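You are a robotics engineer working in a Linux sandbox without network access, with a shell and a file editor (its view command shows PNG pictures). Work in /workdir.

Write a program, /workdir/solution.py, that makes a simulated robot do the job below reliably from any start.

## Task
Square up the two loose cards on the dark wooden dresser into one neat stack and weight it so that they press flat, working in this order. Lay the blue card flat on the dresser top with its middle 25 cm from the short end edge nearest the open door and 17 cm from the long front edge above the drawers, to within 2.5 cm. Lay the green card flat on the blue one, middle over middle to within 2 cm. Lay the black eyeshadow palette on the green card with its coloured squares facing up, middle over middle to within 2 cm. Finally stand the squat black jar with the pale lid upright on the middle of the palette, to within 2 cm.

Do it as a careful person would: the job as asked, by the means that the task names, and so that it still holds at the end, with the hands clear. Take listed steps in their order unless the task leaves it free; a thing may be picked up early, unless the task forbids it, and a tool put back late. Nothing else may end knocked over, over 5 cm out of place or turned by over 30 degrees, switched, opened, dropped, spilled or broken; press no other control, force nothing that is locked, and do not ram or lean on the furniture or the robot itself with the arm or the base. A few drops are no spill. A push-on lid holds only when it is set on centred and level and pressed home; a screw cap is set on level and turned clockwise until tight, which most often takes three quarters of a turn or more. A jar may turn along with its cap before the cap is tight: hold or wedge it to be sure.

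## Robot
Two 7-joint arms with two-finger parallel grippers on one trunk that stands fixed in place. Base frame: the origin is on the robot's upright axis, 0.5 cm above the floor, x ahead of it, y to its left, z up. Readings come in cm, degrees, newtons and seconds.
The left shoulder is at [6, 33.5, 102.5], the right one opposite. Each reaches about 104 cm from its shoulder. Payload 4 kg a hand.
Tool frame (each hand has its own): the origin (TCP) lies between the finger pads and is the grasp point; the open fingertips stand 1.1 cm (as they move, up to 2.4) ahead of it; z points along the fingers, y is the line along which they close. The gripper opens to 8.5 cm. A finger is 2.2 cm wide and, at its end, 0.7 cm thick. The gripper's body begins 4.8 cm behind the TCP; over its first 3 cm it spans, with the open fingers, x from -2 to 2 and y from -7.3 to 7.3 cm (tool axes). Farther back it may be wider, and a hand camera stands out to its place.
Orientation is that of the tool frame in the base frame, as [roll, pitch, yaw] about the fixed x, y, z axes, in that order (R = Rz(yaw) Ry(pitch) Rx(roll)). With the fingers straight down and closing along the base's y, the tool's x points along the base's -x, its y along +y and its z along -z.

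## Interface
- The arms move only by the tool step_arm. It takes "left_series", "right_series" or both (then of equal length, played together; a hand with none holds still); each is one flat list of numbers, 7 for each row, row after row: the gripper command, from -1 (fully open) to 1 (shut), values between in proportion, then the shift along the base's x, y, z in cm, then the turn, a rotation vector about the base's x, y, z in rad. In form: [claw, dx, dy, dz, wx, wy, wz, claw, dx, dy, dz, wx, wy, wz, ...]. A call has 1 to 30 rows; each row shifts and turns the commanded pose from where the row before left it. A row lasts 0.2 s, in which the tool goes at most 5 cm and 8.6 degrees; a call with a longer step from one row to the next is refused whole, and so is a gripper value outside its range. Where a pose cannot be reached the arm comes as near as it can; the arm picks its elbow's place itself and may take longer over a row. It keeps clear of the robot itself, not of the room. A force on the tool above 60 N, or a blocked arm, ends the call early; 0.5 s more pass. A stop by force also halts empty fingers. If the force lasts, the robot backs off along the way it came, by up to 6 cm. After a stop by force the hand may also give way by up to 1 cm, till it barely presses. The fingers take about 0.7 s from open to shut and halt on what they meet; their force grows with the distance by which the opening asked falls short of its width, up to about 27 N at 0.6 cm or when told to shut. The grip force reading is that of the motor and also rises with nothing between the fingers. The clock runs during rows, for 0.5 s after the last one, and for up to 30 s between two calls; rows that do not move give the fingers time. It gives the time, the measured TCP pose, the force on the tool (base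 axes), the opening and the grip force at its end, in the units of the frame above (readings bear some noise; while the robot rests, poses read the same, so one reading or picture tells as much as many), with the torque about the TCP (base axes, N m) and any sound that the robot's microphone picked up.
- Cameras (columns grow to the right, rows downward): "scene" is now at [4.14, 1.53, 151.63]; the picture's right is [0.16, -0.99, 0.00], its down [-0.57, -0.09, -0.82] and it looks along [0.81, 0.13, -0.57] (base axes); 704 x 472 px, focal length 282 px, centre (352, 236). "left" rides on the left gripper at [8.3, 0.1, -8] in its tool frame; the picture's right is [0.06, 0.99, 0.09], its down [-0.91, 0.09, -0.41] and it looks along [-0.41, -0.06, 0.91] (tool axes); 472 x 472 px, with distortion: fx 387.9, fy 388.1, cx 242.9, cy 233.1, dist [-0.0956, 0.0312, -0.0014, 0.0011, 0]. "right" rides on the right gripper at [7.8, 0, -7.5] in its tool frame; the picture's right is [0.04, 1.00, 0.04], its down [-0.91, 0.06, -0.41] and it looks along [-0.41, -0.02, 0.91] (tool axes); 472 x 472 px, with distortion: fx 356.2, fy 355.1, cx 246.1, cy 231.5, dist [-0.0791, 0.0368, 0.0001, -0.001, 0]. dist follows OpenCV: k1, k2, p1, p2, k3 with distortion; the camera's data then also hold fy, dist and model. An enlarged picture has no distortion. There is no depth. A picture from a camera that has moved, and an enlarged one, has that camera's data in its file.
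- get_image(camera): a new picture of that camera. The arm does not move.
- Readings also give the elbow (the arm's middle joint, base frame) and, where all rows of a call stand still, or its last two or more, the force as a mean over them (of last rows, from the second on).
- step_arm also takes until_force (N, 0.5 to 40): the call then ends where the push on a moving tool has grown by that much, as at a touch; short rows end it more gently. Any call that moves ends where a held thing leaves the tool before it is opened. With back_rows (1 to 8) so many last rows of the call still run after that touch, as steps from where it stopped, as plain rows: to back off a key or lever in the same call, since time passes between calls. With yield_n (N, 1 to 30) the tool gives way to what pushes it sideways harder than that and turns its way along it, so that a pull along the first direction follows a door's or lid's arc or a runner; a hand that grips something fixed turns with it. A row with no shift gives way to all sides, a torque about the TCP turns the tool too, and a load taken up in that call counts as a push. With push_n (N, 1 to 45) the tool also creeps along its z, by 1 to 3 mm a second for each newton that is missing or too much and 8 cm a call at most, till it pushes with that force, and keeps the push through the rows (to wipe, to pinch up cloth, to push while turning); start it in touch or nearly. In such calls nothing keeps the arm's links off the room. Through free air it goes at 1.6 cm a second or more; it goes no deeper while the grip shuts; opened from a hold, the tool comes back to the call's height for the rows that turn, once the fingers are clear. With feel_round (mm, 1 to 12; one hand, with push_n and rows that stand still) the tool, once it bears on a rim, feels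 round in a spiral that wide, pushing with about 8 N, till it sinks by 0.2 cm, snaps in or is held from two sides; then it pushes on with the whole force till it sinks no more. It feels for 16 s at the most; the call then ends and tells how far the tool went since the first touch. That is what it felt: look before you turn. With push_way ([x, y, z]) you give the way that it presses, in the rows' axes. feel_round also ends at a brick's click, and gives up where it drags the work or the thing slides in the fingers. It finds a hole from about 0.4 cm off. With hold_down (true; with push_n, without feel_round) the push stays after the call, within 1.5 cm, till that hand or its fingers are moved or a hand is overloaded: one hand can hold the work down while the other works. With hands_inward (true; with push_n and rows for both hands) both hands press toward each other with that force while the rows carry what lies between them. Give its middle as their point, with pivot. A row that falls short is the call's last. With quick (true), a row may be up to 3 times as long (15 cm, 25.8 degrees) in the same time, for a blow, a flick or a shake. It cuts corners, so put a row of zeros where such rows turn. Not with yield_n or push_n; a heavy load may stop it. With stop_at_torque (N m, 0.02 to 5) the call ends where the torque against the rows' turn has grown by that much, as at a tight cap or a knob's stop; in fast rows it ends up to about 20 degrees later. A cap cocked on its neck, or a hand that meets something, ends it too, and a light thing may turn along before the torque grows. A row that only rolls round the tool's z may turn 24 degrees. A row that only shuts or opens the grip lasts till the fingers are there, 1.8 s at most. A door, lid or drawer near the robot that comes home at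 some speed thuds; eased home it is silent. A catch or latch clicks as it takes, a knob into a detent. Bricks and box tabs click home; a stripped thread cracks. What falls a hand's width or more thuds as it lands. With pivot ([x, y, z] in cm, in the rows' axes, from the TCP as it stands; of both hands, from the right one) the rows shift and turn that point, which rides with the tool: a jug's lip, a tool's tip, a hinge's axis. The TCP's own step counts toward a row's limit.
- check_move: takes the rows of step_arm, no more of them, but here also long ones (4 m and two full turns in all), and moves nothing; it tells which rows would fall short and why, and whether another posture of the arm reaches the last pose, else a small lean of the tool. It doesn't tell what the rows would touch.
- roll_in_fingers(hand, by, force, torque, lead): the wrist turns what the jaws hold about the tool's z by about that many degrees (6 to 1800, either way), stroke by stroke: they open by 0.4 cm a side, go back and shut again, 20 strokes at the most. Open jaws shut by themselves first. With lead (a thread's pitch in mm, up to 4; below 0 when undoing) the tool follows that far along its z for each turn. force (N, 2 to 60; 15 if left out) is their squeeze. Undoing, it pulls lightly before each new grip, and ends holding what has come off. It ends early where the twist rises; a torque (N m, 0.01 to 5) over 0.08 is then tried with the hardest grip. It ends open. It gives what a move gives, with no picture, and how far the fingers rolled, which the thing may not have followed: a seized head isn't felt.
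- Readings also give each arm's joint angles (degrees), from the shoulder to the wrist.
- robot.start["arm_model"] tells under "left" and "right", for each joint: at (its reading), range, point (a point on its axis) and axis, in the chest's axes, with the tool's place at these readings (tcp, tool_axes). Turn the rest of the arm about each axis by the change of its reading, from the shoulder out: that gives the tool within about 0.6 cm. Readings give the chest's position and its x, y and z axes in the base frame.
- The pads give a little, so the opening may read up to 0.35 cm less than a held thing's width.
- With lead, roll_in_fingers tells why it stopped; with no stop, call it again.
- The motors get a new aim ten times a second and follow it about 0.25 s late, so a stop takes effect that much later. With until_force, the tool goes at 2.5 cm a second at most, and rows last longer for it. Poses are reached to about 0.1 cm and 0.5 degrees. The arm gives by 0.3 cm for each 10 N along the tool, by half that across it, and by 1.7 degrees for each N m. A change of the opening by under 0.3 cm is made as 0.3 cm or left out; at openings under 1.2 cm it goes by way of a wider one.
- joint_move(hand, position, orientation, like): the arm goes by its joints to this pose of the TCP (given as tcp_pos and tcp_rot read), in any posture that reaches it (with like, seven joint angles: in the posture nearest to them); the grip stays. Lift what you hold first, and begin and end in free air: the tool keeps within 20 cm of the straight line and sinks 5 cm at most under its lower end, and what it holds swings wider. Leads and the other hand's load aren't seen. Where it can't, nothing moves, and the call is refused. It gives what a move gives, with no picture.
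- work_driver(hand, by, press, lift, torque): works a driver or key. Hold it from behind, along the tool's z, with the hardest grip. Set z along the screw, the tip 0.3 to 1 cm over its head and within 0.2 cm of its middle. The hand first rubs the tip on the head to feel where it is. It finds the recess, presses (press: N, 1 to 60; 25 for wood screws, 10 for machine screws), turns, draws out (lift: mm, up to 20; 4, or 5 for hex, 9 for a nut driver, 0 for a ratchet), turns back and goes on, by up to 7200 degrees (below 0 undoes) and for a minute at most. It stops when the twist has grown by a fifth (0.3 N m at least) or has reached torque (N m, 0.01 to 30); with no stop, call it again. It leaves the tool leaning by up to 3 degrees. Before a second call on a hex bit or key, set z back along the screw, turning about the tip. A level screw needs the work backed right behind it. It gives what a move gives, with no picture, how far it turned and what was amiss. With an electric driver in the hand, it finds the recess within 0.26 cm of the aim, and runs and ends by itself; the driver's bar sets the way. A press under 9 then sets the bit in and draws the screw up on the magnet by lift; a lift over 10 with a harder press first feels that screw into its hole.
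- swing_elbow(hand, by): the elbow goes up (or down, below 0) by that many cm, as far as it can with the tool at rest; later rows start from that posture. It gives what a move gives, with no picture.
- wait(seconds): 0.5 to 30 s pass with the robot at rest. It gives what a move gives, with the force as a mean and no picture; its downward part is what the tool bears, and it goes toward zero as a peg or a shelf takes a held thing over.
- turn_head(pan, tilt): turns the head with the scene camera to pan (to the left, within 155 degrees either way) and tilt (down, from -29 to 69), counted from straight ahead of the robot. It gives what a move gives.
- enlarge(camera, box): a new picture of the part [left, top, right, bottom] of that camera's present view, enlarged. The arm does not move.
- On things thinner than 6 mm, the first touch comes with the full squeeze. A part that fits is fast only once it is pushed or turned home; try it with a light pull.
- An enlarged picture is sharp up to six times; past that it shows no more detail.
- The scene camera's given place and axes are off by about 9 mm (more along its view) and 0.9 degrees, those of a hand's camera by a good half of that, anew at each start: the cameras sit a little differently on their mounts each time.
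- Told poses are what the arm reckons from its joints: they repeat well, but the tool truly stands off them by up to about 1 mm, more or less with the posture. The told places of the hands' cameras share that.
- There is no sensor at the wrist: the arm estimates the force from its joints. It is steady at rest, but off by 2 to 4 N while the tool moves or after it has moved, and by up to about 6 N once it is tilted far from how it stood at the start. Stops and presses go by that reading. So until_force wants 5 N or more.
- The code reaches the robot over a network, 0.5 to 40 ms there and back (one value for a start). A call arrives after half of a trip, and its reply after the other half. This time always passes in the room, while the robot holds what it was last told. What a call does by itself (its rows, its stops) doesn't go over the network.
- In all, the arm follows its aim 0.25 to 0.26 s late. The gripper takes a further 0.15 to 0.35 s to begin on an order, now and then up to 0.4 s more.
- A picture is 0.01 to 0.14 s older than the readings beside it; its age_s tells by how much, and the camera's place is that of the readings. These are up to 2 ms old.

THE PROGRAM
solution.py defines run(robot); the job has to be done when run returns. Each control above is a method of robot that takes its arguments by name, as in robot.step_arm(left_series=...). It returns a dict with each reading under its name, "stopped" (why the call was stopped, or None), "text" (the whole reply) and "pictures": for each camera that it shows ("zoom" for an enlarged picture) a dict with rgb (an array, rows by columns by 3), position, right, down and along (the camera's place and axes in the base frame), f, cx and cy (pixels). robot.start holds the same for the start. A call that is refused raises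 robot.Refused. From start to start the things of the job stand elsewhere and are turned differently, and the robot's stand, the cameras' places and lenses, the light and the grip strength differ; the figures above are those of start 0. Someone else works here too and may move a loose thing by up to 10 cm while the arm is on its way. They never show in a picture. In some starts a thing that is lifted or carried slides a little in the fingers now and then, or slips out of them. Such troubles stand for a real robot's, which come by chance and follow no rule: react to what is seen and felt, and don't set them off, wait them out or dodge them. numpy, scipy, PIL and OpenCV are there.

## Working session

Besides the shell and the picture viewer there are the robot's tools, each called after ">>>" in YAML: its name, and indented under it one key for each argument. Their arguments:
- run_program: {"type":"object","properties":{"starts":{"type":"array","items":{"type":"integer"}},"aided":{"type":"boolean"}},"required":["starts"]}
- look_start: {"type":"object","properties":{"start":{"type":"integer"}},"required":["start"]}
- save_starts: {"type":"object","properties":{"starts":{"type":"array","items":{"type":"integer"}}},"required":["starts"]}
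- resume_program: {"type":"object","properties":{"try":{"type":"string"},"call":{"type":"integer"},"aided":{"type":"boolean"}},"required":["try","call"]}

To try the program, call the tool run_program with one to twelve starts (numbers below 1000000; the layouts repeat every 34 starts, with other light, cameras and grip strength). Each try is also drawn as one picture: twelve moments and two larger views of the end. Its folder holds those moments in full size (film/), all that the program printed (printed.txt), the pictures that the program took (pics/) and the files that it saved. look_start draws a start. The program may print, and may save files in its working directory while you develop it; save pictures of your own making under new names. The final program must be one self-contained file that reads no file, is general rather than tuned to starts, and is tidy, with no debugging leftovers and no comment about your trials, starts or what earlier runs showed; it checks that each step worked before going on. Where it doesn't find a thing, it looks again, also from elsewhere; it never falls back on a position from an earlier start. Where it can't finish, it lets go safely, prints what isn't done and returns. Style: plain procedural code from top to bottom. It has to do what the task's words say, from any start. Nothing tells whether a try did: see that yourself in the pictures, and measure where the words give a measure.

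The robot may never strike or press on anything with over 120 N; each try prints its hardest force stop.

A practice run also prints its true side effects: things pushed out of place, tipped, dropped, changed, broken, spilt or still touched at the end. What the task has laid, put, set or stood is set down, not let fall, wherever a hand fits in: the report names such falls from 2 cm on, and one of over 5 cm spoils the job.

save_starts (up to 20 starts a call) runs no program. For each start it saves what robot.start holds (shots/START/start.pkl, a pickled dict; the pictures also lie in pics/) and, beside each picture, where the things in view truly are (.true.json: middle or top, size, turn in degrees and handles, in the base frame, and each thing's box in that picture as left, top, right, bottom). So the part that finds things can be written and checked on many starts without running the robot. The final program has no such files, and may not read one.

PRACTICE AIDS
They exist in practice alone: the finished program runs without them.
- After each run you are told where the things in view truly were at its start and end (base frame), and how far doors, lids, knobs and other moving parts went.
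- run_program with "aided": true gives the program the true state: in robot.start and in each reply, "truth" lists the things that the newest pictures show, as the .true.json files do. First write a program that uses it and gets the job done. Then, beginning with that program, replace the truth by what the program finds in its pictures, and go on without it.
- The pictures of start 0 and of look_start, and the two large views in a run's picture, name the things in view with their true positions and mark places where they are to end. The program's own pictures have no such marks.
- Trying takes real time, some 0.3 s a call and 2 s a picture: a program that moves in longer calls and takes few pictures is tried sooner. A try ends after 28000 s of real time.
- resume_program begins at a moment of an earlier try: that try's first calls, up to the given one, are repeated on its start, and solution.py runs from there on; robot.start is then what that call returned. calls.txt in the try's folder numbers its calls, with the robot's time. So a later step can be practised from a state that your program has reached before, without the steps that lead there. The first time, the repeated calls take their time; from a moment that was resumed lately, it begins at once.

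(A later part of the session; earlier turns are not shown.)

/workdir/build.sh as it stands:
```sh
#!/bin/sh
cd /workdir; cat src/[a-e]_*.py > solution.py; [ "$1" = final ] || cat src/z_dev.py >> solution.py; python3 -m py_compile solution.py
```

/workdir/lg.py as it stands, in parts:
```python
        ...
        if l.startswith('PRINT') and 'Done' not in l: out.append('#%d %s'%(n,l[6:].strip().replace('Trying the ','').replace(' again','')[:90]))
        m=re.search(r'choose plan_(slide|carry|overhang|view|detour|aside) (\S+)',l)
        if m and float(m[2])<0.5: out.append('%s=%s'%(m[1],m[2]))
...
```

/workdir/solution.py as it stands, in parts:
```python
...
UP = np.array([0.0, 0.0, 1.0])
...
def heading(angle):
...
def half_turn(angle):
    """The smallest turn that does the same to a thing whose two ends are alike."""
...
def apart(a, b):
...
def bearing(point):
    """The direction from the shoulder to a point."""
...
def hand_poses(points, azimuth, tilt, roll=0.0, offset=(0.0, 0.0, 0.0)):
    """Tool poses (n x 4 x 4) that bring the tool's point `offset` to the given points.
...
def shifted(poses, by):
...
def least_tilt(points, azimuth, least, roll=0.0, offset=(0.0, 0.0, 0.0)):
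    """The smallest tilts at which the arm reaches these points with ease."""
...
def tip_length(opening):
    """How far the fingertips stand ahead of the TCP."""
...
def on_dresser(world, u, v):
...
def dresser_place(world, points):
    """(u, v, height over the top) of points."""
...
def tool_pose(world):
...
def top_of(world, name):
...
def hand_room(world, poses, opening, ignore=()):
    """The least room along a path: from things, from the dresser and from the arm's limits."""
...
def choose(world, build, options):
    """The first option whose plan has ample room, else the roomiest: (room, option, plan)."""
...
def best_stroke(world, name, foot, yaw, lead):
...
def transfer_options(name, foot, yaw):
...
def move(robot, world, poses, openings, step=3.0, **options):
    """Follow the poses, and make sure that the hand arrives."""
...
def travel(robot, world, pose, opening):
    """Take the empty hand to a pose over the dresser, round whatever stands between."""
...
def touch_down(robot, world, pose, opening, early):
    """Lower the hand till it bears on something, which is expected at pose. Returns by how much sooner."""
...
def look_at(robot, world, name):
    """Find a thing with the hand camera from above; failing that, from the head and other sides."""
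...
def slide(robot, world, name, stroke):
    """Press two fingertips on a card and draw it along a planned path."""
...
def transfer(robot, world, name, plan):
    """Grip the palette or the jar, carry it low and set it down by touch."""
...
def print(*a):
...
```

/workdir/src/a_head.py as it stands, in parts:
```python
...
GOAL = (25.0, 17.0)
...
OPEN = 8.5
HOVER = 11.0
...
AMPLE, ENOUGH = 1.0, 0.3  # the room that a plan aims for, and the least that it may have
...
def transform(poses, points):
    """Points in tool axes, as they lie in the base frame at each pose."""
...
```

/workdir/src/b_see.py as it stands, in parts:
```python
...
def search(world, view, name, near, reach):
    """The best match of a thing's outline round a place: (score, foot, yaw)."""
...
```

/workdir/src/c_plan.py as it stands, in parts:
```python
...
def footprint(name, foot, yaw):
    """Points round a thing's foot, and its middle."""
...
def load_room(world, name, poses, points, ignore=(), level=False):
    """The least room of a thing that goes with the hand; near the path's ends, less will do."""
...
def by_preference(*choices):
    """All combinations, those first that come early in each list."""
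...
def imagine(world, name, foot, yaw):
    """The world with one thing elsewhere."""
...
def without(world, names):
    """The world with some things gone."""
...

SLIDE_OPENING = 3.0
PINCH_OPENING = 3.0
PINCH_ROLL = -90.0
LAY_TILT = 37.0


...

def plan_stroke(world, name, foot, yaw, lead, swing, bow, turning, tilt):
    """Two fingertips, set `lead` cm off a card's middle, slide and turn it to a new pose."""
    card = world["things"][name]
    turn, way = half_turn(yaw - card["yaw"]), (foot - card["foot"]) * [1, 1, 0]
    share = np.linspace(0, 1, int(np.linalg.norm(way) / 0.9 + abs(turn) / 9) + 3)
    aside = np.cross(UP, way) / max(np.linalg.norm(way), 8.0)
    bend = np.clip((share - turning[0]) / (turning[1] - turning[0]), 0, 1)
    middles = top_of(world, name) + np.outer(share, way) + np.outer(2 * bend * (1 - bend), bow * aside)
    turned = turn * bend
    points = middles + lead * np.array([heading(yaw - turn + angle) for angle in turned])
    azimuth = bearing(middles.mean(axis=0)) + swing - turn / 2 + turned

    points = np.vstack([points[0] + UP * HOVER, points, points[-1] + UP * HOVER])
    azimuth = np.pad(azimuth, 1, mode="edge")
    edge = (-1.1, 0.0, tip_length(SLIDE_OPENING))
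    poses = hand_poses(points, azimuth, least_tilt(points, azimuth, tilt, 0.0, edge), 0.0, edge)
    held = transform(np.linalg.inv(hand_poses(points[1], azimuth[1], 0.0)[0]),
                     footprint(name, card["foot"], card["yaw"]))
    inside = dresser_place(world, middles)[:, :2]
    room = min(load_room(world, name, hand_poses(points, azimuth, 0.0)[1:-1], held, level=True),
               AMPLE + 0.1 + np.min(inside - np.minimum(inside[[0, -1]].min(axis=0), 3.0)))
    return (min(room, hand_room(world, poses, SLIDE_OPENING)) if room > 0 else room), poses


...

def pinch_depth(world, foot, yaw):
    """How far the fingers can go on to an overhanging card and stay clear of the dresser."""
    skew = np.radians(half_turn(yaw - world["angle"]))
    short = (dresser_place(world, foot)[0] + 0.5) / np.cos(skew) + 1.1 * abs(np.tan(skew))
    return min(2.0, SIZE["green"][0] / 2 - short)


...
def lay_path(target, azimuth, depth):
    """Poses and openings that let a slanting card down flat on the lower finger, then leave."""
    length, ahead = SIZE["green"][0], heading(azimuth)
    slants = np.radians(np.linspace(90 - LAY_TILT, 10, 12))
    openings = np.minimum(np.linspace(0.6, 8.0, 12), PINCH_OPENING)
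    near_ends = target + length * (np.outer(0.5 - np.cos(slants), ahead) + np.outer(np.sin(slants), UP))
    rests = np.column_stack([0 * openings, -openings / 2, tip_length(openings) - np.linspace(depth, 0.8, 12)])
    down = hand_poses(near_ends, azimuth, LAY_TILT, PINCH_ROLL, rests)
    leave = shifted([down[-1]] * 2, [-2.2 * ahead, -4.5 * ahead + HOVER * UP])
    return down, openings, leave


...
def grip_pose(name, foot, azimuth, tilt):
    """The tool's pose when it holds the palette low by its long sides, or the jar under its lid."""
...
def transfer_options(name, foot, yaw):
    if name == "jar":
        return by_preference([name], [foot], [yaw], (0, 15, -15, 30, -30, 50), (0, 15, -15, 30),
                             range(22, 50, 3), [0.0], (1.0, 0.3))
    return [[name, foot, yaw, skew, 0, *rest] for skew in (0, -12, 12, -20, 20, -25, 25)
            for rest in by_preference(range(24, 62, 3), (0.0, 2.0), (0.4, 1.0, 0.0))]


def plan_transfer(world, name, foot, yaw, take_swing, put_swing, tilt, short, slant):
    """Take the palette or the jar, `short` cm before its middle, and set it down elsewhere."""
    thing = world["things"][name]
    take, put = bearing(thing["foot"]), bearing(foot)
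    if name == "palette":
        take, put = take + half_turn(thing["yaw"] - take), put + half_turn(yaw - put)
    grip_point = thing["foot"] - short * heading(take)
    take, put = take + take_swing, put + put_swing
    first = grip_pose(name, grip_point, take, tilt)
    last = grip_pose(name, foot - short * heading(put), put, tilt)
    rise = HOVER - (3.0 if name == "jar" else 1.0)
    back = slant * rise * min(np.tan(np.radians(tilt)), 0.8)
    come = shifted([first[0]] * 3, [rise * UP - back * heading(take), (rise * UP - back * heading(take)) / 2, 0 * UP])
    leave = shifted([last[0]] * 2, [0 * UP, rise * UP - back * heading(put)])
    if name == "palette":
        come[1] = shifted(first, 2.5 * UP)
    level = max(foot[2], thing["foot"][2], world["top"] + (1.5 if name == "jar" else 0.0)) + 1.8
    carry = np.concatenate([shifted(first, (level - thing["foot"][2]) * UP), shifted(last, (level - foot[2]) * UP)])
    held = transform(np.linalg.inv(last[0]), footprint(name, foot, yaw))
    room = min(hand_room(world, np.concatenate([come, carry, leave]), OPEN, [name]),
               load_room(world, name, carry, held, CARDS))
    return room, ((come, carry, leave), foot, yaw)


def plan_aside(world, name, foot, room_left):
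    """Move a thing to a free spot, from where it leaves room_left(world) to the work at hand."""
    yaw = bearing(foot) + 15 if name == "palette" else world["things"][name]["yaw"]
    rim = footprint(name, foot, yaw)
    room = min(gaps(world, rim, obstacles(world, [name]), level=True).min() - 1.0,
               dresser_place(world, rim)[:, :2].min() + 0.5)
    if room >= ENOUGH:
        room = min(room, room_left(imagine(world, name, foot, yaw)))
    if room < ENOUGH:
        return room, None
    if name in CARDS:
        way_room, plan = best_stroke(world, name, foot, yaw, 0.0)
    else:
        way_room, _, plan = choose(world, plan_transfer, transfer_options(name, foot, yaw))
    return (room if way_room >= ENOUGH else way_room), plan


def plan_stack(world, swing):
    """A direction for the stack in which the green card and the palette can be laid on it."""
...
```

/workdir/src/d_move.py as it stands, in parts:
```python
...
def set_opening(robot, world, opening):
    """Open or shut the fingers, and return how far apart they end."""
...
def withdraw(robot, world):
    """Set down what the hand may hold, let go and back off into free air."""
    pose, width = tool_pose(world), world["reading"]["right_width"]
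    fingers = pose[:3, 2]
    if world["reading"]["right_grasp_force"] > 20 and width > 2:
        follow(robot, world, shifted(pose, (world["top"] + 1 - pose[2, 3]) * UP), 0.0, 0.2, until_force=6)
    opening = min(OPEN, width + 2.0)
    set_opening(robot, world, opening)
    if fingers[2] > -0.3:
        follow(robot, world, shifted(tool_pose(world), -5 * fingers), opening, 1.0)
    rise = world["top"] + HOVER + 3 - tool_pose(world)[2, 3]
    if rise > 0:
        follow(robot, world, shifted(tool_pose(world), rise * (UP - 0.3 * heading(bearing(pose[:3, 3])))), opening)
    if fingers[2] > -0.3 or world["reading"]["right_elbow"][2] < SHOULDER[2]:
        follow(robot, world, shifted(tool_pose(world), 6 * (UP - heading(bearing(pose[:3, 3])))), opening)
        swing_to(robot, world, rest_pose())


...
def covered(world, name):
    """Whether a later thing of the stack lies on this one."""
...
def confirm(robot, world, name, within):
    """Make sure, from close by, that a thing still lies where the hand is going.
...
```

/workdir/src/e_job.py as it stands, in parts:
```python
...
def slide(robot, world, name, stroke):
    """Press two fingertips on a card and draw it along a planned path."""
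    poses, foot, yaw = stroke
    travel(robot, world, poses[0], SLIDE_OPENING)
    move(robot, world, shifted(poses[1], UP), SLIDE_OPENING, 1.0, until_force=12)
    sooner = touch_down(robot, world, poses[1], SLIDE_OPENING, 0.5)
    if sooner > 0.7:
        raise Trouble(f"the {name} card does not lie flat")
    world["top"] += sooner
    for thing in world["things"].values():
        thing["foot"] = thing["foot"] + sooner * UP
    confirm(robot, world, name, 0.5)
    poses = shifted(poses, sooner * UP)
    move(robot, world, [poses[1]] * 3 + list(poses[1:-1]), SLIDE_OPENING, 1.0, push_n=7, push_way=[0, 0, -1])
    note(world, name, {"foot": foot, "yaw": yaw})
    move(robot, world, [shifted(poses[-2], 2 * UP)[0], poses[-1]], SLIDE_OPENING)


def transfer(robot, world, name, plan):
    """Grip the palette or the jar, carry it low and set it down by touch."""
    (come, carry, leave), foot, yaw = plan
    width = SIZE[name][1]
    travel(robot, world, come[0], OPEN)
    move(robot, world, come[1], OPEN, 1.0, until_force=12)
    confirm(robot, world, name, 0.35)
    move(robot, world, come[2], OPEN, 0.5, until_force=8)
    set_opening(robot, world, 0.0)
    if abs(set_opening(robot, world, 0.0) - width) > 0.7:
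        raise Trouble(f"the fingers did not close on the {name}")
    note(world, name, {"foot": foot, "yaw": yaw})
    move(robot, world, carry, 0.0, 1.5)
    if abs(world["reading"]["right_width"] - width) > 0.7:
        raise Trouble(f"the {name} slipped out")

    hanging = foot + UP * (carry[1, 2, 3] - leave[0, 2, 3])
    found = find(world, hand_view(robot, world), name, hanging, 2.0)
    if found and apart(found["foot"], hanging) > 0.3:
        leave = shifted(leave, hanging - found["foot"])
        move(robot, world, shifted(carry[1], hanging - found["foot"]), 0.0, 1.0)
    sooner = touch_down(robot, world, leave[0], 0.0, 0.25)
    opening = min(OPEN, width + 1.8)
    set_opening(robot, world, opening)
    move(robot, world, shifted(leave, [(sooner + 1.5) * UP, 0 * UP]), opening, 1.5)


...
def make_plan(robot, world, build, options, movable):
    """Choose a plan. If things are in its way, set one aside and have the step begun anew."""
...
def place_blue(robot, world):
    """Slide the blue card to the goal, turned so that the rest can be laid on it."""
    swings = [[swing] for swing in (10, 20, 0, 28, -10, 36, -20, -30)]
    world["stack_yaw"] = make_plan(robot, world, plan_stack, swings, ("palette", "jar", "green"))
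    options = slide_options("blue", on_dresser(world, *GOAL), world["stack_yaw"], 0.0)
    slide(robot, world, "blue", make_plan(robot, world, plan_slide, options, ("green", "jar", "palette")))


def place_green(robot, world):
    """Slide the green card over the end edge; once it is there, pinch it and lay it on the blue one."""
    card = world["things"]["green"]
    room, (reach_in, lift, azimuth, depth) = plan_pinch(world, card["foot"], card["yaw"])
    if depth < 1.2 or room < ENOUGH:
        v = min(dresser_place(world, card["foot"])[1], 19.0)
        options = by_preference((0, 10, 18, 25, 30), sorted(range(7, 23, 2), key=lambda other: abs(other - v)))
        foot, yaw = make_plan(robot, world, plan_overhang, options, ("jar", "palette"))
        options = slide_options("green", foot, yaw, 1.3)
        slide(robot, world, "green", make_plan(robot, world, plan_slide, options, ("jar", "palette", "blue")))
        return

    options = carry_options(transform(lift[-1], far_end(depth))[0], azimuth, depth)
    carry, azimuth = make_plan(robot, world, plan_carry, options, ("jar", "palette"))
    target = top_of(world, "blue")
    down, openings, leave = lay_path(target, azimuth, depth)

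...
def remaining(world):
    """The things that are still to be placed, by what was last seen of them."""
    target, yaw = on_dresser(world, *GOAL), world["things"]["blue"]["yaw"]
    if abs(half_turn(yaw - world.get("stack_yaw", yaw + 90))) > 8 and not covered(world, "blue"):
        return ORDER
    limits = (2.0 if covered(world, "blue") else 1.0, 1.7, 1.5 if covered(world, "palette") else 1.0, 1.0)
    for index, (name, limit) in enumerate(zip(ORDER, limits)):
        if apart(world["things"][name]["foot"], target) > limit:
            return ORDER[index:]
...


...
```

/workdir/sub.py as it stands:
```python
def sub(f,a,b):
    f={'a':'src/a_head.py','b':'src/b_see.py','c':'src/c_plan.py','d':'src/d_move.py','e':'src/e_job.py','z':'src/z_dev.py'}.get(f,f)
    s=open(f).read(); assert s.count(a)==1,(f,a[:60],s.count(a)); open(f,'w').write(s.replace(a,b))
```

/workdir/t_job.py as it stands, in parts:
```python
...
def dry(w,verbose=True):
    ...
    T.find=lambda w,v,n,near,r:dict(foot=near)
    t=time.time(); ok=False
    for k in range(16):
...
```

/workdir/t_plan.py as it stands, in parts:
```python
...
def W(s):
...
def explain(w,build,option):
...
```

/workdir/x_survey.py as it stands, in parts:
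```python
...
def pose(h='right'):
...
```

```bash
cd /workdir && for s in 11 2; do grep -E "choose plan_(slide|stack|carry|overh)|find right (blue|green) r13" runs/013_start$s/log.txt | sed 's/  */ /g; s/choose plan_//; s/find right//; s/r13 ok score//; s/sup.*//' | head -$([ $s = 11 ] && echo 14 || echo 16); done; python3 lg.py 013 0 27 30 | cut -c1-120; python3 lg.py 013 0 44 48 | cut -c1-120; python3 lg.py 013 0 59 64 | cut -c1-120
```

```text
  blue  0.99 [67.93 -7.25 78.13] 132.8 
 stack 1.22 [10] (0.0s)
 slide 1.13 ['blue', [83.4, -20.4, 78.1], 19.5, 0.0, 0.5] (5.1s)
  blue  0.99 [ 75.55 -13.13 78.18] 132.7 
 stack 1.22 [10] (0.0s)
 slide 1.30 ['blue', [83.4, -20.4, 78.2], 19.5, 0.0, 0.0] (0.3s)
  blue  0.99 [ 82.5 -20.08 78.18] 172.3 
 stack 1.22 [10] (0.0s)
 slide 1.52 ['blue', [83.4, -20.4, 78.2], 19.5, 0.0, 0.0] (0.0s)
  blue  0.98 [ 82.95 -20.31 78.17] 175.1 
 stack 1.22 [10] (0.0s)
 slide 1.51 ['blue', [83.4, -20.4, 78.2], 19.5, 0.0, 0.0] (0.0s)
  blue  0.98 [ 83.18 -20.35 78.18] 177.3 
 stack 1.22 [10] (0.0s)
  blue  0.99 [6.855e+01 6.000e-02 7.823e+01] 134.7 
 stack -1.01 [28] (0.0s)
 stack 0.72 [10] (0.1s)
  blue  0.99 [68.59 -0. 78.23] 134.7 
 stack 0.72 [10] (0.0s)
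 slide 1.03 ['blue', [83.4, -11.6, 78.2], 25.7, 0.0, 1.0] (2.6s)
  blue  0.99 [ 82.28 -10.35 78.2 ] 136.8 
 stack 0.72 [10] (0.0s)
 slide 1.12 ['blue', [83.4, -11.6, 78.2], 25.7, 0.0, 0.0] (0.0s)
  blue  0.99 [ 83.18 -11.48 78.22] 171.5 
 stack 0.72 [10] (0.0s)
 slide 1.52 ['blue', [83.4, -11.6, 78.2], 25.7, 0.0, 0.0] (0.0s)
  blue  0.99 [ 83.32 -11.62 78.24] 177.3 
 stack 0.72 [10] (0.0s)
 slide 1.51 ['blue', [83.4, -11.6, 78.2], 25.7, 0.0, 0.0] (0.0s)
  blue  0.99 [ 83.75 -11.57 78.22] 3.2 
#27 get_image exp[63.4 7.2 77.5] -91/90 exp[63.9 14.5 77.5] -94/90 eye[91.3 5.6 78.1] -99/0 bod[71.1 -2.3 80.9] -90/0
 find right palette r2 ok score 0.94 [91.28 5.67 77.45] 80.4 sup 1.00 seen 1.00 sc 0.992 
#28 59.6 5 ['until_force'] [90.31 2.76 79.55] F [-0.4 0.8 0.8] w 8.52 0.0 
#29 61.4 1 [90.32 2.75 79.63] F [-0.2 1.5 2.7] w 6.96 26.2 
#30 62.1 1 [90.32 2.75 79.63] F [-0.3 1.6 3.2] w 6.96 26.9 
PRINT Trying the blue again: the fingers did not close on the palette.
#44 87.7 1 [90.41 3.5 79.76] F [-0.8 0.8 1.8] w 6.79 26.1 
#45 88.5 1 [90.41 3.5 79.76] F [-0.7 0.8 2.3] w 6.79 26.1 
PRINT Trying the blue again: the fingers did not close on the palette.
#46 90.0 7 ['until_force'] [90.43 3.52 79.75] F [-1.6 0.2 2.3] w 6.79 26.3 5 : the force on the tool changed by as much 
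#47 91.3 1 [90.41 3.52 79.69] F [-0.4 0.3 0.8] w 8.52 0.0 
#48 92.8 5 [87.12 2.09 91.4] F [-1.5 0.1 0.2] w 8.52 0.1 
#59 113.7 1 [90.58 4.08 79.97] F [-1.4 0.5 2.6] w 6.55 27.0 
#60 114.4 1 [90.58 4.08 79.97] F [-1.6 0.7 3.1] w 6.55 26.7 
#61 116.5 7 [90.68 -2.01 81.26] F [-2.2 1.0 -0.6] w 6.53 25.0 
#62 get_image exp[63.4 7.2 77.5] -91/90 exp[63.9 14.5 77.5] -94/90 eye[92.8 0.3 79.4] -130/2 bod[71.1 -2.3 80.9] -90/0
 find right palette r2 ok score 0.71 [92.65 0.19 79.25] 50.3 sup 0.99 seen 1.00 sc 0.947 
#63 117.9 2 [91.29 -2.99 81.46] F [-1.7 1.5 -0.6] w 6.53 25.6 
#64 121.6 23 ['until_force'] [91.36 -2.99 80.05] F [-1.4 0.1 1.7] w 6.48 24.9 16 : the force on the tool changed by as m
```

```bash
cd /workdir && cat > x_turn.py <<'EOF'

def place_blue(robot, world):
    g=on_dresser(world,21,17); b=world['things']['blue']
    slide(robot,world,'blue',best_stroke(world,'blue',g,b['yaw'],0.)[1]); look_at(robot,world,'blue')
    out=[]
    for rel,turn,lead,op,push in ((58,35,0,6.8,7),(45,25,0,5.8,7),(0,25,0,3,7),(0,-25,0,3,16),(0,25,0,4,7),(0,-25,3,4,7),(0,25,3,4,16),(0,-25,3,3.4,10),(20,25,2.5,4,10)):
        b=world['things']['blue']; y=bearing(g)+half_turn(b['yaw']-bearing(g)); top=top_of(world,'blue')
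        az=y+rel+np.linspace(0,turn,6); edge=(-1.1,0.0,tip_length(op)); pts=np.array([top+lead*heading(y)]*6)
        P=hand_poses(pts,az,least_tilt(pts,az,14,0.,edge),0.0,edge)
        if hand_room(world,P,op)<0.1: out.append('skip'); continue
        travel(robot,world,shifted(P[0],5*UP)[0],op); move(robot,world,shifted(P[0],UP),op); touch_down(robot,world,P[0],op,.5)
        move(robot,world,[P[0]]*3+list(P),op,1.0,push_n=push,push_way=[0,0,-1]); r=world['reading']; q=tool_pose(world)
        move(robot,world,shifted(P[-1],5*UP),op); look_at(robot,world,'blue')
        out.append('%d/%d F%.0f r%.1f'%(half_turn(world['things']['blue']['yaw']-y),turn,r['right_wrist_force'][2],np.degrees(q[2,1])))
    _bi.print('; '.join(out))
    raise SystemExit
_r2=run
def run(robot):
    try: _r2(robot)
    except SystemExit: pass
EOF
./build.sh; cat x_turn.py >> solution.py; grep -h push_n runs/013_start11/log.txt | head -5 | cut -c1-90
```

```text
#26 step_arm 59.8 17 ['push_n'] [76.2, -13.33, 80.76] F [-2.1, 0.6, 8.3] w 3.04 0.8 q [ -6
#35 step_arm 80.7 29 ['push_n'] [83.33, -20.64, 80.79] F [-2.4, -0.6, 6.4] w 3.04 0.9 q [-
#44 step_arm 98.1 10 ['push_n'] [83.78, -20.19, 80.79] F [-1.7, 1.4, 5.9] w 3.07 0.6 q [ -
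#54 step_arm 115.1 9 ['push_n'] [83.8, -20.24, 80.79] F [-2.2, 0.4, 7.8] w 3.07 0.7 q [ -1
#64 step_arm 133.1 12 ['push_n'] [83.83, -20.25, 80.78] F [-0.7, 0.9, 7.9] w 3.04 0.3 q [ 
```

>>> run_program:
  starts: [11]
  aided: true

```text
start 11: the program ran to its end; ended at 118 s after 65 calls; force stops 0; side effects: none; picture: runs/014_start11/film.png
truly, at the start (base frame, cm): expired card middle [67.8, -7.3, 78.2], turned -137.0 degrees; expired card middle [75.5, -0.8, 78.2], turned -142.0 degrees; eyeshadow palette middle [77.4, -32.1, 78.8], turned -143.0 degrees; body butter jar middle [66.4, -17.5, 81.5], turned -126.0 degrees; lid middle [66.4, -17.5, 84.6], turned -126.0 degrees
truly, at the end (base frame, cm): expired card middle [80.4, -17.2, 78.2], turned -137.0 degrees; expired card middle [75.5, -0.8, 78.2], turned -142.0 degrees; eyeshadow palette middle [77.4, -32.1, 78.8], turned -143.0 degrees; body butter jar middle [66.4, -17.5, 81.5], turned -126.0 degrees; lid middle [66.4, -17.5, 84.6], turned -126.0 degrees; body lotion tube middle [87.2, -6.5, 87.4], turned -99.0 degrees; lipstick middle [82.2, 2.6, 82.8], turned -138.0 degrees; lipstick pouch middle [81.4, 2.2, 81.0], turned -138.0 degrees; shower cap middle [88.8, 8.6, 82.8], turned -140.0 degrees; hair tint bowl middle [89.1, 8.6, 80.9], turned -140.0 degrees; dresser top left drawer middle [85.1, -29.4, 62.3], slid to 0.0 (shut 0.0, open 30.6); cloth basket middle [108.8, -29.4, 81.7], turned -140.0 degrees; paper bag middle [102.9, -51.3, 95.8], turned -140.0 degrees
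truly, parts that move: dresser top left drawer slides from 0 (shut) to 306 (open) mm: 0 at the start, 0 to 0 on the way, 0 at the end; dresser middle left drawer slides from 0 (shut) to 306 (open) mm: 0 at the start, 0 to 0 on the way, 0 at the end
skip; skip; 0/25 F7 r-0.0; skip; 0/25 F8 r0.0; skip; 1/25 F14 r-0.8; skip; 0/25 F10 r-0.3
goal [ 83.3 -20.5  78.2]
```

```bash
cd /workdir && python3 lg.py 014 11 50 58 x y | cut -c1-130; for s in 0 2 5 7 10 11; do python3 - <<EOF
import re
L=open('runs/013_start$s/log.txt').read().splitlines(); out=[]; cur={}; pend=None
import numpy as np
for l in L:
    m=re.search(r'find right (blue|green) r13 ok score \S+ \[\s*(\S+)\s+(\S+)\s+\S+\s*\] (\S+)',l)
    if m:
        p=np.array([float(m[2]),float(m[3])]); y=float(m[4])
        if pend and pend[0]==m[1]:
            p0,y0=cur[m[1]]; h=lambda a:(a+90)%180-90
            out.append('%s %.1f/%.1f %d/%d'%(m[1][0],np.linalg.norm(p-p0),np.linalg.norm(pend[1]-p0),h(y-y0),h(pend[2]-y0))); pend=None
        cur[m[1]]=(p,y)
    m=re.search(r"plan_slide \S+ (\[.*\])",l)
    if m:
        o=eval(m[1]); p0,y0=cur[o[0]]; g=np.array(o[1][:2]); pend=(o[0],p0+o[4]*(g-p0),y0) if o[4] else (o[0],g,o[2])
print($s,'; '.join(out[:7]))
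EOF
done
```

```text
#50 step_arm 97.2 18 ['until_force'] [82.32 -19.15 80.7] F [-1.9 -1.1 1.9] w 3.99 0.3 q [ 20 73 -15 36 54 68 -91] stopped in row 1
 touch_down 0.01 (3.0s)
#51 step_arm 100.6 14 ['push_n'] [83.06 -19.45 80.63] F [-0.2 -0.6 14.0] w 4.09 2.5 q [ 7 71 -30 37 45 63 -55] 
#52 step_arm 101.5 2 [] [82.37 -19.49 84.04] F [0.2 -0.2 -0.7] w 3.99 0.1 q [ 8 69 -30 34 44 68 -52] 
#53 step_arm 102.3 1 [] [82.78 -19.54 85.68] F [-1.1 0.2 -0.7] w 3.99 0.2 q [ 8 68 -30 32 43 70 -50] 
#54 step_arm 104.0 5 [] [76.53 -16.29 93.06] F [1.7 0.4 -1.0] w 8.48 0.0 q [ -4 54 -43 59 44 58 -24] 
#55 get_image exp[80.5 -17.2 78.2] -137/90 exp[75.5 -0.8 78.2] -142/90 eye[77.4 -32.1 78.8] -143/0 bod[66.4 -17.5 81.5] -126/0
 find right blue r13 ok score 0.99 [ 80.57 -17.11 78.16] 132.9 sup 1.00 seen 1.00 sc 1.005 (0.4s)
#56 enlarge exp[80.5 -17.2 78.2] -137/90 exp[75.5 -0.8 78.2] -142/90 eye[77.4 -32.1 78.8] -143/0 bod[66.4 -17.5 81.5] -126/0
 find scene green r1.5 ok score 0.98 [75.47 -0.76 78.16] 128.0 sup 1.00 seen 1.00 sc 1.012 (0.2s)
 find scene palette r1.5 ok score 0.94 [ 77.41 -31.97 78.16] 36.8 sup 1.00 seen 1.00 sc 0.990 (0.3s)
 find scene jar r1.5 ok score 0.83 [ 66.41 -17.53 78.16] 0.0 sup 0.93 seen 1.00 sc 1.004 (0.0s)
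 find right green r1.5 ok score 0.88 [75.45 -0.72 78.16] 128.5 sup 1.00 seen 0.69 sc 1.005 (0.2s)
 find right palette r1.5 ok score 0.85 [ 77.6 -32.04 78.16] 36.5 sup 1.00 seen 0.74 sc 0.994 (0.3s)
 find right jar r1.5 ok score 0.60 [ 66.58 -17.48 78.16] -0.0 sup 0.92 seen 0.42 sc 0.989 (0.0s)
#57 step_arm 107.3 5 [] [82.42 -19.0 85.79] F [-1.1 0.6 -0.9] w 4.03 0.1 q [ 10 68 -27 32 42 71 -55] 
#58 step_arm 108.2 2 [] [82.54 -19.09 81.73] F [-1.0 -0.4 1.4] w 4.03 0.0 q [ 8 70 -28 36 45 65 -58] 
0 b 10.1/10.2 0/0; b 10.4/10.4 19/20; g 3.5/3.7 0/0
2 b 17.2/18.8 2/0; b 1.4/1.7 34/68; b 0.2/0.3 5/34; b 0.4/0.1 5/28; b 0.1/0.4 2/22; b 0.1/0.3 2/19; b 0.3/0.2 2/16
5 b 16.0/16.3 0/0; b 4.2/4.4 74/76; g 5.3/5.1 13/12
7 b 19.5/19.8 0/0; b 0.6/0.3 60/72; b 0.6/0.5 9/12; g 6.7/6.9 13/14
10 b 19.5/19.7 68/69; g 5.0/4.9 0/0; g 0.1/1.2 0/25; g 1.1/1.2 25/25
11 b 9.6/10.2 0/0; b 9.8/10.7 39/66; b 0.5/1.0 2/27; b 0.2/0.5 2/24; b 0.1/0.2 0/22; b 0.1/0.2 0/22; b 0.1/0.1 0/21
```

```bash
cd /workdir && cat > x_turn.py <<'EOF'

def place_blue(robot, world):
    for n,f in (('jar',on_dresser(world,5,5)),('palette',on_dresser(world,41,7))):
        look_at(robot,world,n); transfer(robot,world,n,choose(world,plan_transfer,transfer_options(n,f,bearing(f)+15))[2])
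    look_at(robot,world,'blue')
    g=on_dresser(world,21,13); b=world['things']['blue']
    slide(robot,world,'blue',best_stroke(world,'blue',g,bearing(g)-30,0.)[1]); look_at(robot,world,'blue')
    out=[]
    for rel,turn,way,lead,op,push,tilt,st in ((58,30,0,0,7,7,14,1),(0,40,6,0,3,7,14,1),(0,40,6,3,4,7,14,1),(50,40,6,0,6,7,14,1),(0,30,0,0,4,7,45,1),(0,30,0,0,4,3,14,1),(0,30,0,0,4,7,14,.3),(0,40,6,0,4,3,14,1),(0,40,6,0,4,16,14,1),(0,40,6,0,4,7,14,.3)):
        b=world['things']['blue']; y=bearing(g)+half_turn(b['yaw']-bearing(g)); top=top_of(world,'blue')
        if y>bearing(g): rel=-rel
        if y+rel>bearing(g): turn=-turn
        way=way*heading(world['angle'])*(1 if dresser_place(world,top)[0]<23 else -1); sh=np.linspace(0,1,7)
        az=y+rel+turn*sh; edge=(-1.1,0.0,tip_length(op)); pts=np.array([top+lead*heading(y+turn*k)+k*way for k in sh])
        P=hand_poses(pts,az,least_tilt(pts,az,tilt,0.,edge),0.0,edge)
        if hand_room(world,P,op)<0.1: out.append('skip'); continue
        travel(robot,world,shifted(P[0],5*UP)[0],op); move(robot,world,shifted(P[0],UP),op); touch_down(robot,world,P[0],op,.5)
        move(robot,world,[P[0]]*3+list(P),op,st,push_n=push,push_way=[0,0,-1]); r=world['reading']; q=tool_pose(world)
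        move(robot,world,shifted(P[-1],5*UP),op); look_at(robot,world,'blue')
        out.append('%d/%d e%.1f F%.0f'%(half_turn(world['things']['blue']['yaw']-y),turn,apart(top+way,top_of(world,'blue')),r['right_wrist_force'][2]))
    _bi.print('; '.join(out))
    raise SystemExit
_r2=run
def run(robot):
    try: _r2(robot)
    except SystemExit: pass
EOF
./build.sh; cat x_turn.py >> solution.py
```

```text
(no output)
```

>>> run_program:
  starts: [11,2]
  aided: true

```text
start 11: the program ran to its end; ended at 275 s after 159 calls; force stops 0; side effects: none; picture: runs/015_start11/film.png
truly, at the start (base frame, cm): expired card middle [67.8, -7.3, 78.2], turned -137.0 degrees; expired card middle [75.5, -0.8, 78.2], turned -142.0 degrees; eyeshadow palette middle [77.4, -32.1, 78.8], turned -143.0 degrees; body butter jar middle [66.4, -17.5, 81.5], turned -126.0 degrees; lid middle [66.4, -17.5, 84.6], turned -126.0 degrees
truly, at the end (base frame, cm): expired card middle [76.3, -18.4, 78.2], turned -64.0 degrees; expired card middle [75.5, -0.8, 78.2], turned -142.0 degrees; eyeshadow palette middle [86.1, -39.1, 78.8], turned -170.0 degrees; body butter jar middle [61.3, -12.8, 81.5], turned -119.0 degrees; lid middle [61.3, -12.8, 84.6], turned -119.0 degrees; body lotion tube middle [87.2, -6.5, 87.4], turned -99.0 degrees; lipstick middle [82.2, 2.6, 82.8], turned -138.0 degrees; lipstick pouch middle [81.4, 2.2, 81.0], turned -138.0 degrees; shower cap middle [88.8, 8.6, 82.8], turned -140.0 degrees; hair tint bowl middle [89.1, 8.6, 80.9], turned -140.0 degrees; dresser top left drawer middle [85.1, -29.4, 62.3], slid to 0.0 (shut 0.0, open 30.6)
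truly, parts that move: dresser top left drawer slides from 0 (shut) to 306 (open) mm: 0 at the start, 0 to 0 on the way, 0 at the end; dresser middle left drawer slides from 0 (shut) to 306 (open) mm: 0 at the start, 0 to 0 on the way, 0 at the end
-7/-30 e0.6 F7; 19/40 e0.8 F9; 35/40 e0.6 F6; 35/40 e0.2 F6; -1/-30 e0.3 F7; -7/-30 e0.2 F1; 0/-30 e0.1 F6; -24/-40 e0.6 F1; -29/-40 e0.8 F16; 31/40 e0.6 F6
goal [ 83.4 -20.5  78.2]

start 2: the program ran to its end; ended at 248 s after 146 calls; force stops 0; side effects: none; picture: runs/015_start2/film.png
truly, at the start (base frame, cm): expired card middle [68.5, 0.1, 78.2], turned -135.0 degrees; expired card middle [71.7, 6.2, 78.2], turned -132.0 degrees; eyeshadow palette middle [86.6, -15.9, 78.8], turned -132.0 degrees; body butter jar middle [67.1, -12.3, 81.6], turned -124.0 degrees; lid middle [67.1, -12.3, 84.6], turned -124.0 degrees; lipstick middle [80.3, 9.6, 82.8], turned -168.0 degrees; lipstick pouch middle [79.5, 9.7, 81.1], turned -168.0 degrees
truly, at the end (base frame, cm): expired card middle [82.5, -15.4, 78.2], turned -45.0 degrees; expired card middle [71.7, 6.2, 78.2], turned -132.0 degrees; eyeshadow palette middle [88.1, -29.9, 78.8], turned -162.0 degrees; body butter jar middle [60.7, -6.6, 81.6], turned -117.0 degrees; body lotion tube middle [85.2, 3.1, 87.4], turned -146.0 degrees; lid middle [60.7, -6.6, 84.6], turned -117.0 degrees; lipstick middle [80.3, 9.6, 82.8], turned -168.0 degrees; cloth basket middle [109.8, -17.5, 81.8], turned -133.0 degrees; lipstick pouch middle [79.5, 9.7, 81.1], turned -168.0 degrees; dresser top left drawer middle [86.2, -20.2, 62.3], slid to 0.0 (shut 0.0, open 30.6); paper bag middle [106.5, -39.8, 95.8], turned -133.0 degrees; shower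 cap middle [85.4, 18.0, 82.8], turned -133.0 degrees; hair tint bowl middle [85.7, 18.1, 81.0], turned -133.0 degrees
truly, parts that move: dresser top left drawer slides from 0 (shut) to 306 (open) mm: 0 at the start, 0 to 0 on the way, 0 at the end; dresser middle left drawer slides from 0 (shut) to 306 (open) mm: 0 at the start, 0 to 0 on the way, 0 at the end
-21/-30 e0.1 F5; 36/40 e0.3 F7; skip; -37/-40 e0.5 F7; 20/30 e0.6 F7; 4/30 e0.6 F4; 27/30 e0.3 F7; 29/40 e0.9 F3; -39/-40 e0.7 F16; 39/40 e0.2 F8
goal [ 83.4 -11.6  78.2]
```

```bash
cd /workdir
python3 - <<'EOF'
from sub import sub
s=open('src/c_plan.py').read()
a=s.index('def plan_stroke'); b=s.index('def pinch_depth')
s=s[:a]+'''def plan_stroke(world, name, foot, yaw, swing, bow, turning, end, tilt):
    """Two fingertips on one end of a card slide it to a new pose; it turns best while it travels."""
    card = world["things"][name]
    turn, way = half_turn(yaw - card["yaw"]), (foot - card["foot"]) * [1, 1, 0]
    length, ahead = np.linalg.norm(way), bearing(foot - way / 2)
    share = np.linspace(0, 1, int(length + abs(bow) + abs(turn) / 9) + 3)
    aside = np.cross(UP, way / length if length > 2 else heading(ahead))
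    bend = np.clip((share - turning[0]) / (turning[1] - turning[0]), 0, 1)
    middles = top_of(world, name) + np.outer(share, way) + np.outer(2 * bend * (1 - bend), bow * aside)
    azimuth = ahead + swing + turn * (bend - 0.5)
    skew = half_turn(card["yaw"] - azimuth[0])
    lead = end * min(2.8, 3.7 - 2.3 * abs(heading(skew)[1]))
    points = middles + lead * np.array([heading(angle + skew) for angle in azimuth])

    upright = hand_poses(points, azimuth, 0.0)
    held = transform(np.linalg.inv(upright[0]), footprint(name, card["foot"], card["yaw"]))
    tips = dresser_place(world, transform(upright, np.array([(0, -2.3, 0), (0, 2.3, 0)])))
    inside = dresser_place(world, middles)[:, :2]
    travel_in_turn = np.linalg.norm(np.diff(points, axis=0), axis=1)[np.diff(bend) > 0].sum()
    room = min(load_room(world, name, upright, held, level=True), tips[..., :2].min(),
               AMPLE + 0.1 + np.min(inside - np.minimum(inside[[0, -1]].min(axis=0), 3.0)),
               ENOUGH + 5 * (travel_in_turn + 0.5) / max(abs(turn), 1.0))
    if room < 0:
        return room, None

    points = np.vstack([points[0] + UP * HOVER, points, points[-1] + UP * HOVER])
    azimuth = np.pad(azimuth, 1, mode="edge")
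    edge = (-1.1, 0.0, tip_length(SLIDE_OPENING))
    poses = hand_poses(points, azimuth, least_tilt(points, azimuth, tilt, 0.0, edge), 0.0, edge)
    return min(room, hand_room(world, poses, SLIDE_OPENING),
               hand_room(world, shifted(poses[1], LAST_LOOK * UP), OPEN)), poses


def best_stroke(world, name, foot, yaw):
    options = by_preference([name], [foot], [yaw], (0, 15, -15, 30, -30, -50), (0, 3, -3, 7, -7, 12, -12, 20, -20),
                            ((0.0, 1.0), (0.35, 1.0), (0.0, 0.55), (0.6, 1.0)), (1, -1), (14, 30))
    room, _, poses = choose(world, plan_stroke, options[:600])
    return room, (poses, foot, yaw)


def plan_slide(world, name, foot, yaw, share):
    """The next stroke of a card toward a pose, if it goes `share` of the way before it is turned."""
    card = world["things"][name]
    stop = card["foot"] + share * (foot - card["foot"])
    if share and apart(stop, card["foot"]) < 2:
        return 0.0, None
    room, stroke = best_stroke(imagine(world, name, stop, card["yaw"]), name, foot, yaw)
    if share and room >= ENOUGH:
        first_room, stroke = best_stroke(world, name, stop, card["yaw"])
        room = min(room, first_room)
    return room, stroke


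def slide_options(name, foot, yaw):
    return [[name, foot, yaw, share] for share in (0.0, 0.5, 0.75, 0.3)]


'''+s[b:]
open('src/c_plan.py','w').write(s)
sub('c','SLIDE_OPENING = 3.0','SLIDE_OPENING = 3.8')
sub('c','LAY_TILT = 37.0','LAY_TILT = 37.0\nLAST_LOOK = 3.5')
sub('c','best_stroke(world, name, foot, yaw, 0.0)','best_stroke(world, name, foot, yaw)')
sub('c','''    near_ends = target + length''','''    near_ends = target - 0.35 * ahead + length''')
sub('c','''    return [[name, foot, yaw, skew, 0, *rest]''','''    return [[name, foot, yaw, skew, skew, *rest]''')
sub('c','''    grip_point = thing["foot"] - short * heading(take)
    take, put = take + take_swing, put + put_swing
    first = grip_pose(name, grip_point, take, tilt)
    last = grip_pose(name, foot - short * heading(put), put, tilt)
''','''    first = grip_pose(name, thing["foot"] - short * heading(take), take + take_swing, tilt)
    last = grip_pose(name, foot - short * heading(put), put + put_swing, tilt)
    take, put = take + take_swing, put + put_swing
''')
sub('e','''    travel(robot, world, poses[0], SLIDE_OPENING)
    move(robot, world, shifted(poses[1], UP), SLIDE_OPENING, 1.0, until_force=12)
''','''    travel(robot, world, poses[0], OPEN)
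    move(robot, world, shifted(poses[1], LAST_LOOK * UP), OPEN, 1.0, until_force=12)
    confirm(robot, world, name, 0.4)
    set_opening(robot, world, SLIDE_OPENING)
    move(robot, world, shifted(poses[1], UP), SLIDE_OPENING, 1.0, until_force=12)
''')
sub('e','''    confirm(robot, world, name, 0.5)
''','')
sub('e','SLIDE_OPENING, 1.0, push_n=7','SLIDE_OPENING, 0.7, push_n=9')
sub('e','''    world["stack_yaw"] = make_plan(robot, world, plan_stack, swings, ("palette", "jar", "green"))
    options = slide_options("blue", on_dresser(world, *GOAL), world["stack_yaw"], 0.0)
    slide(robot, world, "blue", make_plan(robot, world, plan_slide, options, ("green", "jar", "palette")))''','''    yaw = make_plan(robot, world, plan_stack, swings, ("palette", "jar", "green"))
    options = slide_options("blue", on_dresser(world, *GOAL), yaw)
    slide(robot, world, "blue", make_plan(robot, world, plan_slide, options, ("jar", "palette", "green")))''')
sub('e','slide_options("green", foot, yaw, 1.3)','slide_options("green", foot, yaw)')
sub('e','''    target, yaw = on_dresser(world, *GOAL), world["things"]["blue"]["yaw"]
    if abs(half_turn(yaw - world.get("stack_yaw", yaw + 90))) > 8 and not covered(world, "blue"):''','''    target = on_dresser(world, *GOAL)
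    swing = half_turn(world["things"]["blue"]["yaw"] - bearing(target))
    if not covered(world, "blue") and plan_stack(without(world, ["green"]), swing)[0] < ENOUGH / 2:''')
sub('e','''    if abs(set_opening(robot, world, 0.0) - width) > 0.7:''','''    if not -0.7 < set_opening(robot, world, 0.0) - width < 1.3:''')
sub('e','''    if abs(world["reading"]["right_width"] - width) > 0.7:''','''    if world["reading"]["right_width"] < width - 1.0:''')
sub('e','"right_grasp_force"] > 20','"right_grasp_force"] > 10')
EOF
python3 t_job.py 0 1 2 3 4 5 6 7 8 9 10 11 22; ./build.sh
```

```text
0 True move p(35,8) t57; move j(5,6) t22; slide b(15,16); slide b(25,17); slide g(2,21); move p(25,17) t45; move j(25,17) t37 9s
1 True slide b(15,17); slide b(25,17); slide g(2,20); slide g(1,19); move p(25,17) t24; move j(25,17) t25 9s
2 True move p(35,8) t27; slide b(20,17); slide b(25,17); slide g(2,20); slide g(1,19); move p(25,17) t24; move j(25,17) t22 10s
3 True slide b(20,17); slide b(25,17); slide g(2,20); slide g(1,19); move p(25,17) t27; move j(25,17) t25 8s
4 True move p(35,8) t24; slide b(25,17); slide g(2,20); slide g(1,19); move p(25,17) t24; move j(25,17) t22 6s
5 True move p(35,8) t30; slide b(15,15); slide b(25,17); slide g(2,20); slide g(1,19); move p(25,17) t24; move j(25,17) t25 5s
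6 True move p(35,8) t33; slide b(25,17); slide g(2,20); slide g(1,19); move p(25,17) t24; move j(25,17) t22 3s
7 True move j(43,6) t34; slide b(25,17); slide g(3,20); slide g(1,17); move p(25,17) t48; move j(25,17) t34 26s
8 True move p(38,11) t30; slide b(15,16); slide b(25,17); slide g(3,21); slide g(2,20); slide g(1,19); move p(25,17) t24; move j(25,17) t22 10s
9 True move p(35,8) t24; slide b(15,16); slide b(25,17); slide g(3,20); slide g(1,17); move p(25,17) t27; move j(25,17) t31 10s
10 True slide b(25,17); slide g(3,21); slide g(2,20); slide g(1,19); move p(25,17) t24; move j(25,17) t22 7s
11 True slide b(15,15); slide b(25,17); slide g(2,22); slide g(1,21); move p(25,17) t24; move j(25,17) t22 7s
22 True slide b(25,17); slide g(2,22); slide g(1,21); move p(25,17) t24; move j(25,17) t22 13sTraceback (most recent call last):
  File "<stdin>", line 99, in <module>
  File "/workdir/sub.py", line 3, in sub
    s=open(f).read(); assert s.count(a)==1,(f,a[:60],s.count(a)); open(f,'w').write(s.replace(a,b))
                             ^^^^^^^^^^^^^
AssertionError: ('src/e_job.py', '"right_grasp_force"] > 20', 0)
```

```bash
cd /workdir && python3 - <<'EOF'
from sub import sub
sub('d','"right_grasp_force"] > 20','"right_grasp_force"] > 10')
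sub('c','''    if share and room >= ENOUGH:
        first_room, stroke = best_stroke(world, name, stop, card["yaw"])
        room = min(room, first_room)
    return room, stroke
''','''    if room < ENOUGH:
        return room, None
    if not share:
        return room + 0.35, stroke  # a single stroke is worth some room
    first_room, stroke = best_stroke(world, name, stop, card["yaw"])
    return min(room, first_room), stroke
''')
sub('e','+ max(0, AMPLE + 0.01 - room)','+ AMPLE - min(room - 0.01, 0.7)')
EOF
cat > d.py <<'EOF'
from t_plan import *
w=W(7); g=on_dresser(w,*GOAL); b=w['things']['blue']; y=bearing(g)+10
def best(w,f,y):
    O=by_preference(['blue'], [f], [y], (0, 15, -15, 30, -30, -50), (0, 3, -3, 7, -7, 12, -12, 20, -20),((0.0, 1.0), (0.35, 1.0), (0.0, 0.55), (0.6, 1.0)), (1, -1), (14, 30))
    r,o,_=choose(w,plan_stroke,O); print(round(r,2),o[3:],[i for i,x in enumerate(O) if x[3:]==o[3:]]); explain(w,plan_stroke,o)
best(w,g,y)
for sh in (.3,.5):
    st=b['foot']+sh*(g-b['foot']); best(w,st,b['yaw']); best(imagine(w,'blue',st,b['yaw']),g,y)
print({n:dresser_place(w,t['foot']).round(1)[:2] for n,t in w['things'].items()})
EOF
python3 d.py
```

```text
0.21 [0, 3, (0.0, 1.0), -1, 14] [11]
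   load 0.21   hand 0.23 pose 17/45 pt [-1.5  6.8 -5.6] at [13.3 10.4  7.3] box [13.3  6.6  7.1] reach 70.0 j [75. 67.] tilt 20
   hand 3.94 pose 0/1 pt [ 1.5 -6.7 -3.5] at [ 0.  22.4  9.8] box [ 5.5 34.2  9.5] reach 70.3 j [72. 65.] tilt 20
1.1 [15, -3, (0.0, 1.0), 1, 14] [38]
   load 1.10   hand 1.18 pose 16/23 pt [-4.2  1.2 -9. ] at [13.1  9.3  9.5] box [13.3  6.6  7.1] reach 70.0 j [67. 12.] tilt 21
   hand 2.68 pose 0/1 pt [ 8.7  0.  -9.3] at [ 7.2 22.1 17.4] box [16.  33.8 19. ] reach 70.3 j [66.  6.] tilt 16
-0.02 [0, 3, (0.0, 1.0), -1, 14] [11]
   load 0.91   hand -0.02 pose 11/39 pt [-1.5  6.1 -4.6] at [13.  10.4  6.2] box [13.3  6.6  7.1] reach 70.0 j [72. 68.] tilt 23
   hand 1.50 pose 0/1 pt [-1.5  6.4 -2.7] at [9.3 9.7 7.9] box [13.3  6.6  7.1] reach 70.2 j [69. 66.] tilt 25
0.99 [15, -3, (0.0, 1.0), -1, 14] [68]
   load 1.10   hand 0.99 pose 20/27 pt [-4.2 -1.2 -9. ] at [11.7  9.7  9.3] box [13.3  6.6  7.1] reach 70.0 j [69. 12.] tilt 23
   hand 4.17 pose 0/1 pt [-2.   6.  -2.7] at [ 9.5 13.4  8.2] box [13.3  6.6  7.1] reach 70.3 j [67.  2.] tilt 15
-0.06 [0, 0, (0.0, 1.0), 1, 14] [0]
   load 1.42   hand -0.06 pose 6/32 pt [-1.5  6.8 -5.6] at [16.6  8.4  6.6] box [13.3  6.6  7.1] reach 70.0 j [66. 83.] tilt 32
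   hand 1.19 pose 0/1 pt [-2.   6.  -2.7] at [17.3  9.6  7.4] box [13.3  6.6  7.1] reach 70.3 j [64. 65.] tilt 32
{'blue': array([ 5.2, 16.1]), 'green': array([ 5.5, 22.7]), 'palette': array([32. ,  9.1]), 'jar': array([13.3,  6.6])}
```

```bash
cd /workdir && python3 - <<'EOF'
from sub import sub
sub('c','''def plan_slide(world, name, foot, yaw, share):
    """The next stroke of a card toward a pose, if it goes `share` of the way before it is turned."""
    card = world["things"][name]
    stop = card["foot"] + share * (foot - card["foot"])
    if share and apart(stop, card["foot"]) < 2:
        return 0.0, None
    room, stroke = best_stroke(imagine(world, name, stop, card["yaw"]), name, foot, yaw)''','''def plan_slide(world, name, foot, yaw, share, turn_share):
    """The next stroke of a card toward a pose, with a stop after those shares of the way and the turn."""
    card = world["things"][name]
    stop = card["foot"] + share * (foot - card["foot"]), card["yaw"] + turn_share * half_turn(yaw - card["yaw"])
    if share and apart(stop[0], card["foot"]) < 2:
        return 0.0, None
    room, stroke = best_stroke(imagine(world, name, *stop), name, foot, yaw)''')
sub('c','best_stroke(world, name, stop, card["yaw"])','best_stroke(world, name, *stop)')
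sub('c','''    return [[name, foot, yaw, share] for share in (0.0, 0.5, 0.75, 0.3)]''','''    stops = ((0.0, 0.0), (0.5, 0.0), (0.75, 0.45), (0.75, 0.0), (0.3, 0.0), (1.0, 0.4), (1.0, 0.0))
    return [[name, foot, yaw, *stop] for stop in stops]''')
sub('t_job.py',"    t=time.time(); ok=False","""    if not hasattr(T,'_c'): T._c=T.choose
    def ch(w_,b,o):
        r=T._c(w_,b,o)
        if b.__name__ in('plan_slide','plan_carry') and r[0]<.7: out.append('[%.2f]'%r[0])
        return r
    T.choose=ch
    t=time.time(); ok=False""")
sub('t_job.py',"'; '.join(out)","' '.join(out).replace('slide ','').replace('move ','').replace('(25,17)','*')")
EOF
python3 t_job.py 0 1 2 3 4 5 6 7 8 9 10 11 22; ./build.sh
```

```text
0 True p(35,8) t57 j(5,6) t22 b* g(1,21) p* t45 j* t37 12s
1 True b(15,17) b* g(2,20) g(1,19) p* t24 j* t25 7s
2 True p(35,8) t27 b* g(2,20) p* t24 j* t22 4s
3 True b(20,17) b* g(2,20) g(1,19) p* t27 j* t25 8s
4 True p(35,8) t24 b* g(1,19) p* t24 j* t22 9s
5 True p(35,8) t30 b(15,15) b* g(2,20) g(1,19) p* t24 j* t25 5s
6 True p(35,8) t33 b* g(2,20) g(1,19) p* t24 j* t22 3s
7 True b* b* g(3,20) g(1,17) p* t33 j* t31 16s
8 True p(38,11) t30 b(15,16) b* g(2,20) g(1,19) p* t24 j* t22 7s
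9 True p(35,8) t24 b* g(1,17) p* t27 j* t31 11s
10 True b* g(2,20) g(1,19) p* t24 j* t22 10s
11 True b(15,15) b* [0.59] g(2,22) g(1,21) p* t24 j* t22 12s
22 True b* g(1,21) p* t24 j* t22 11s
```

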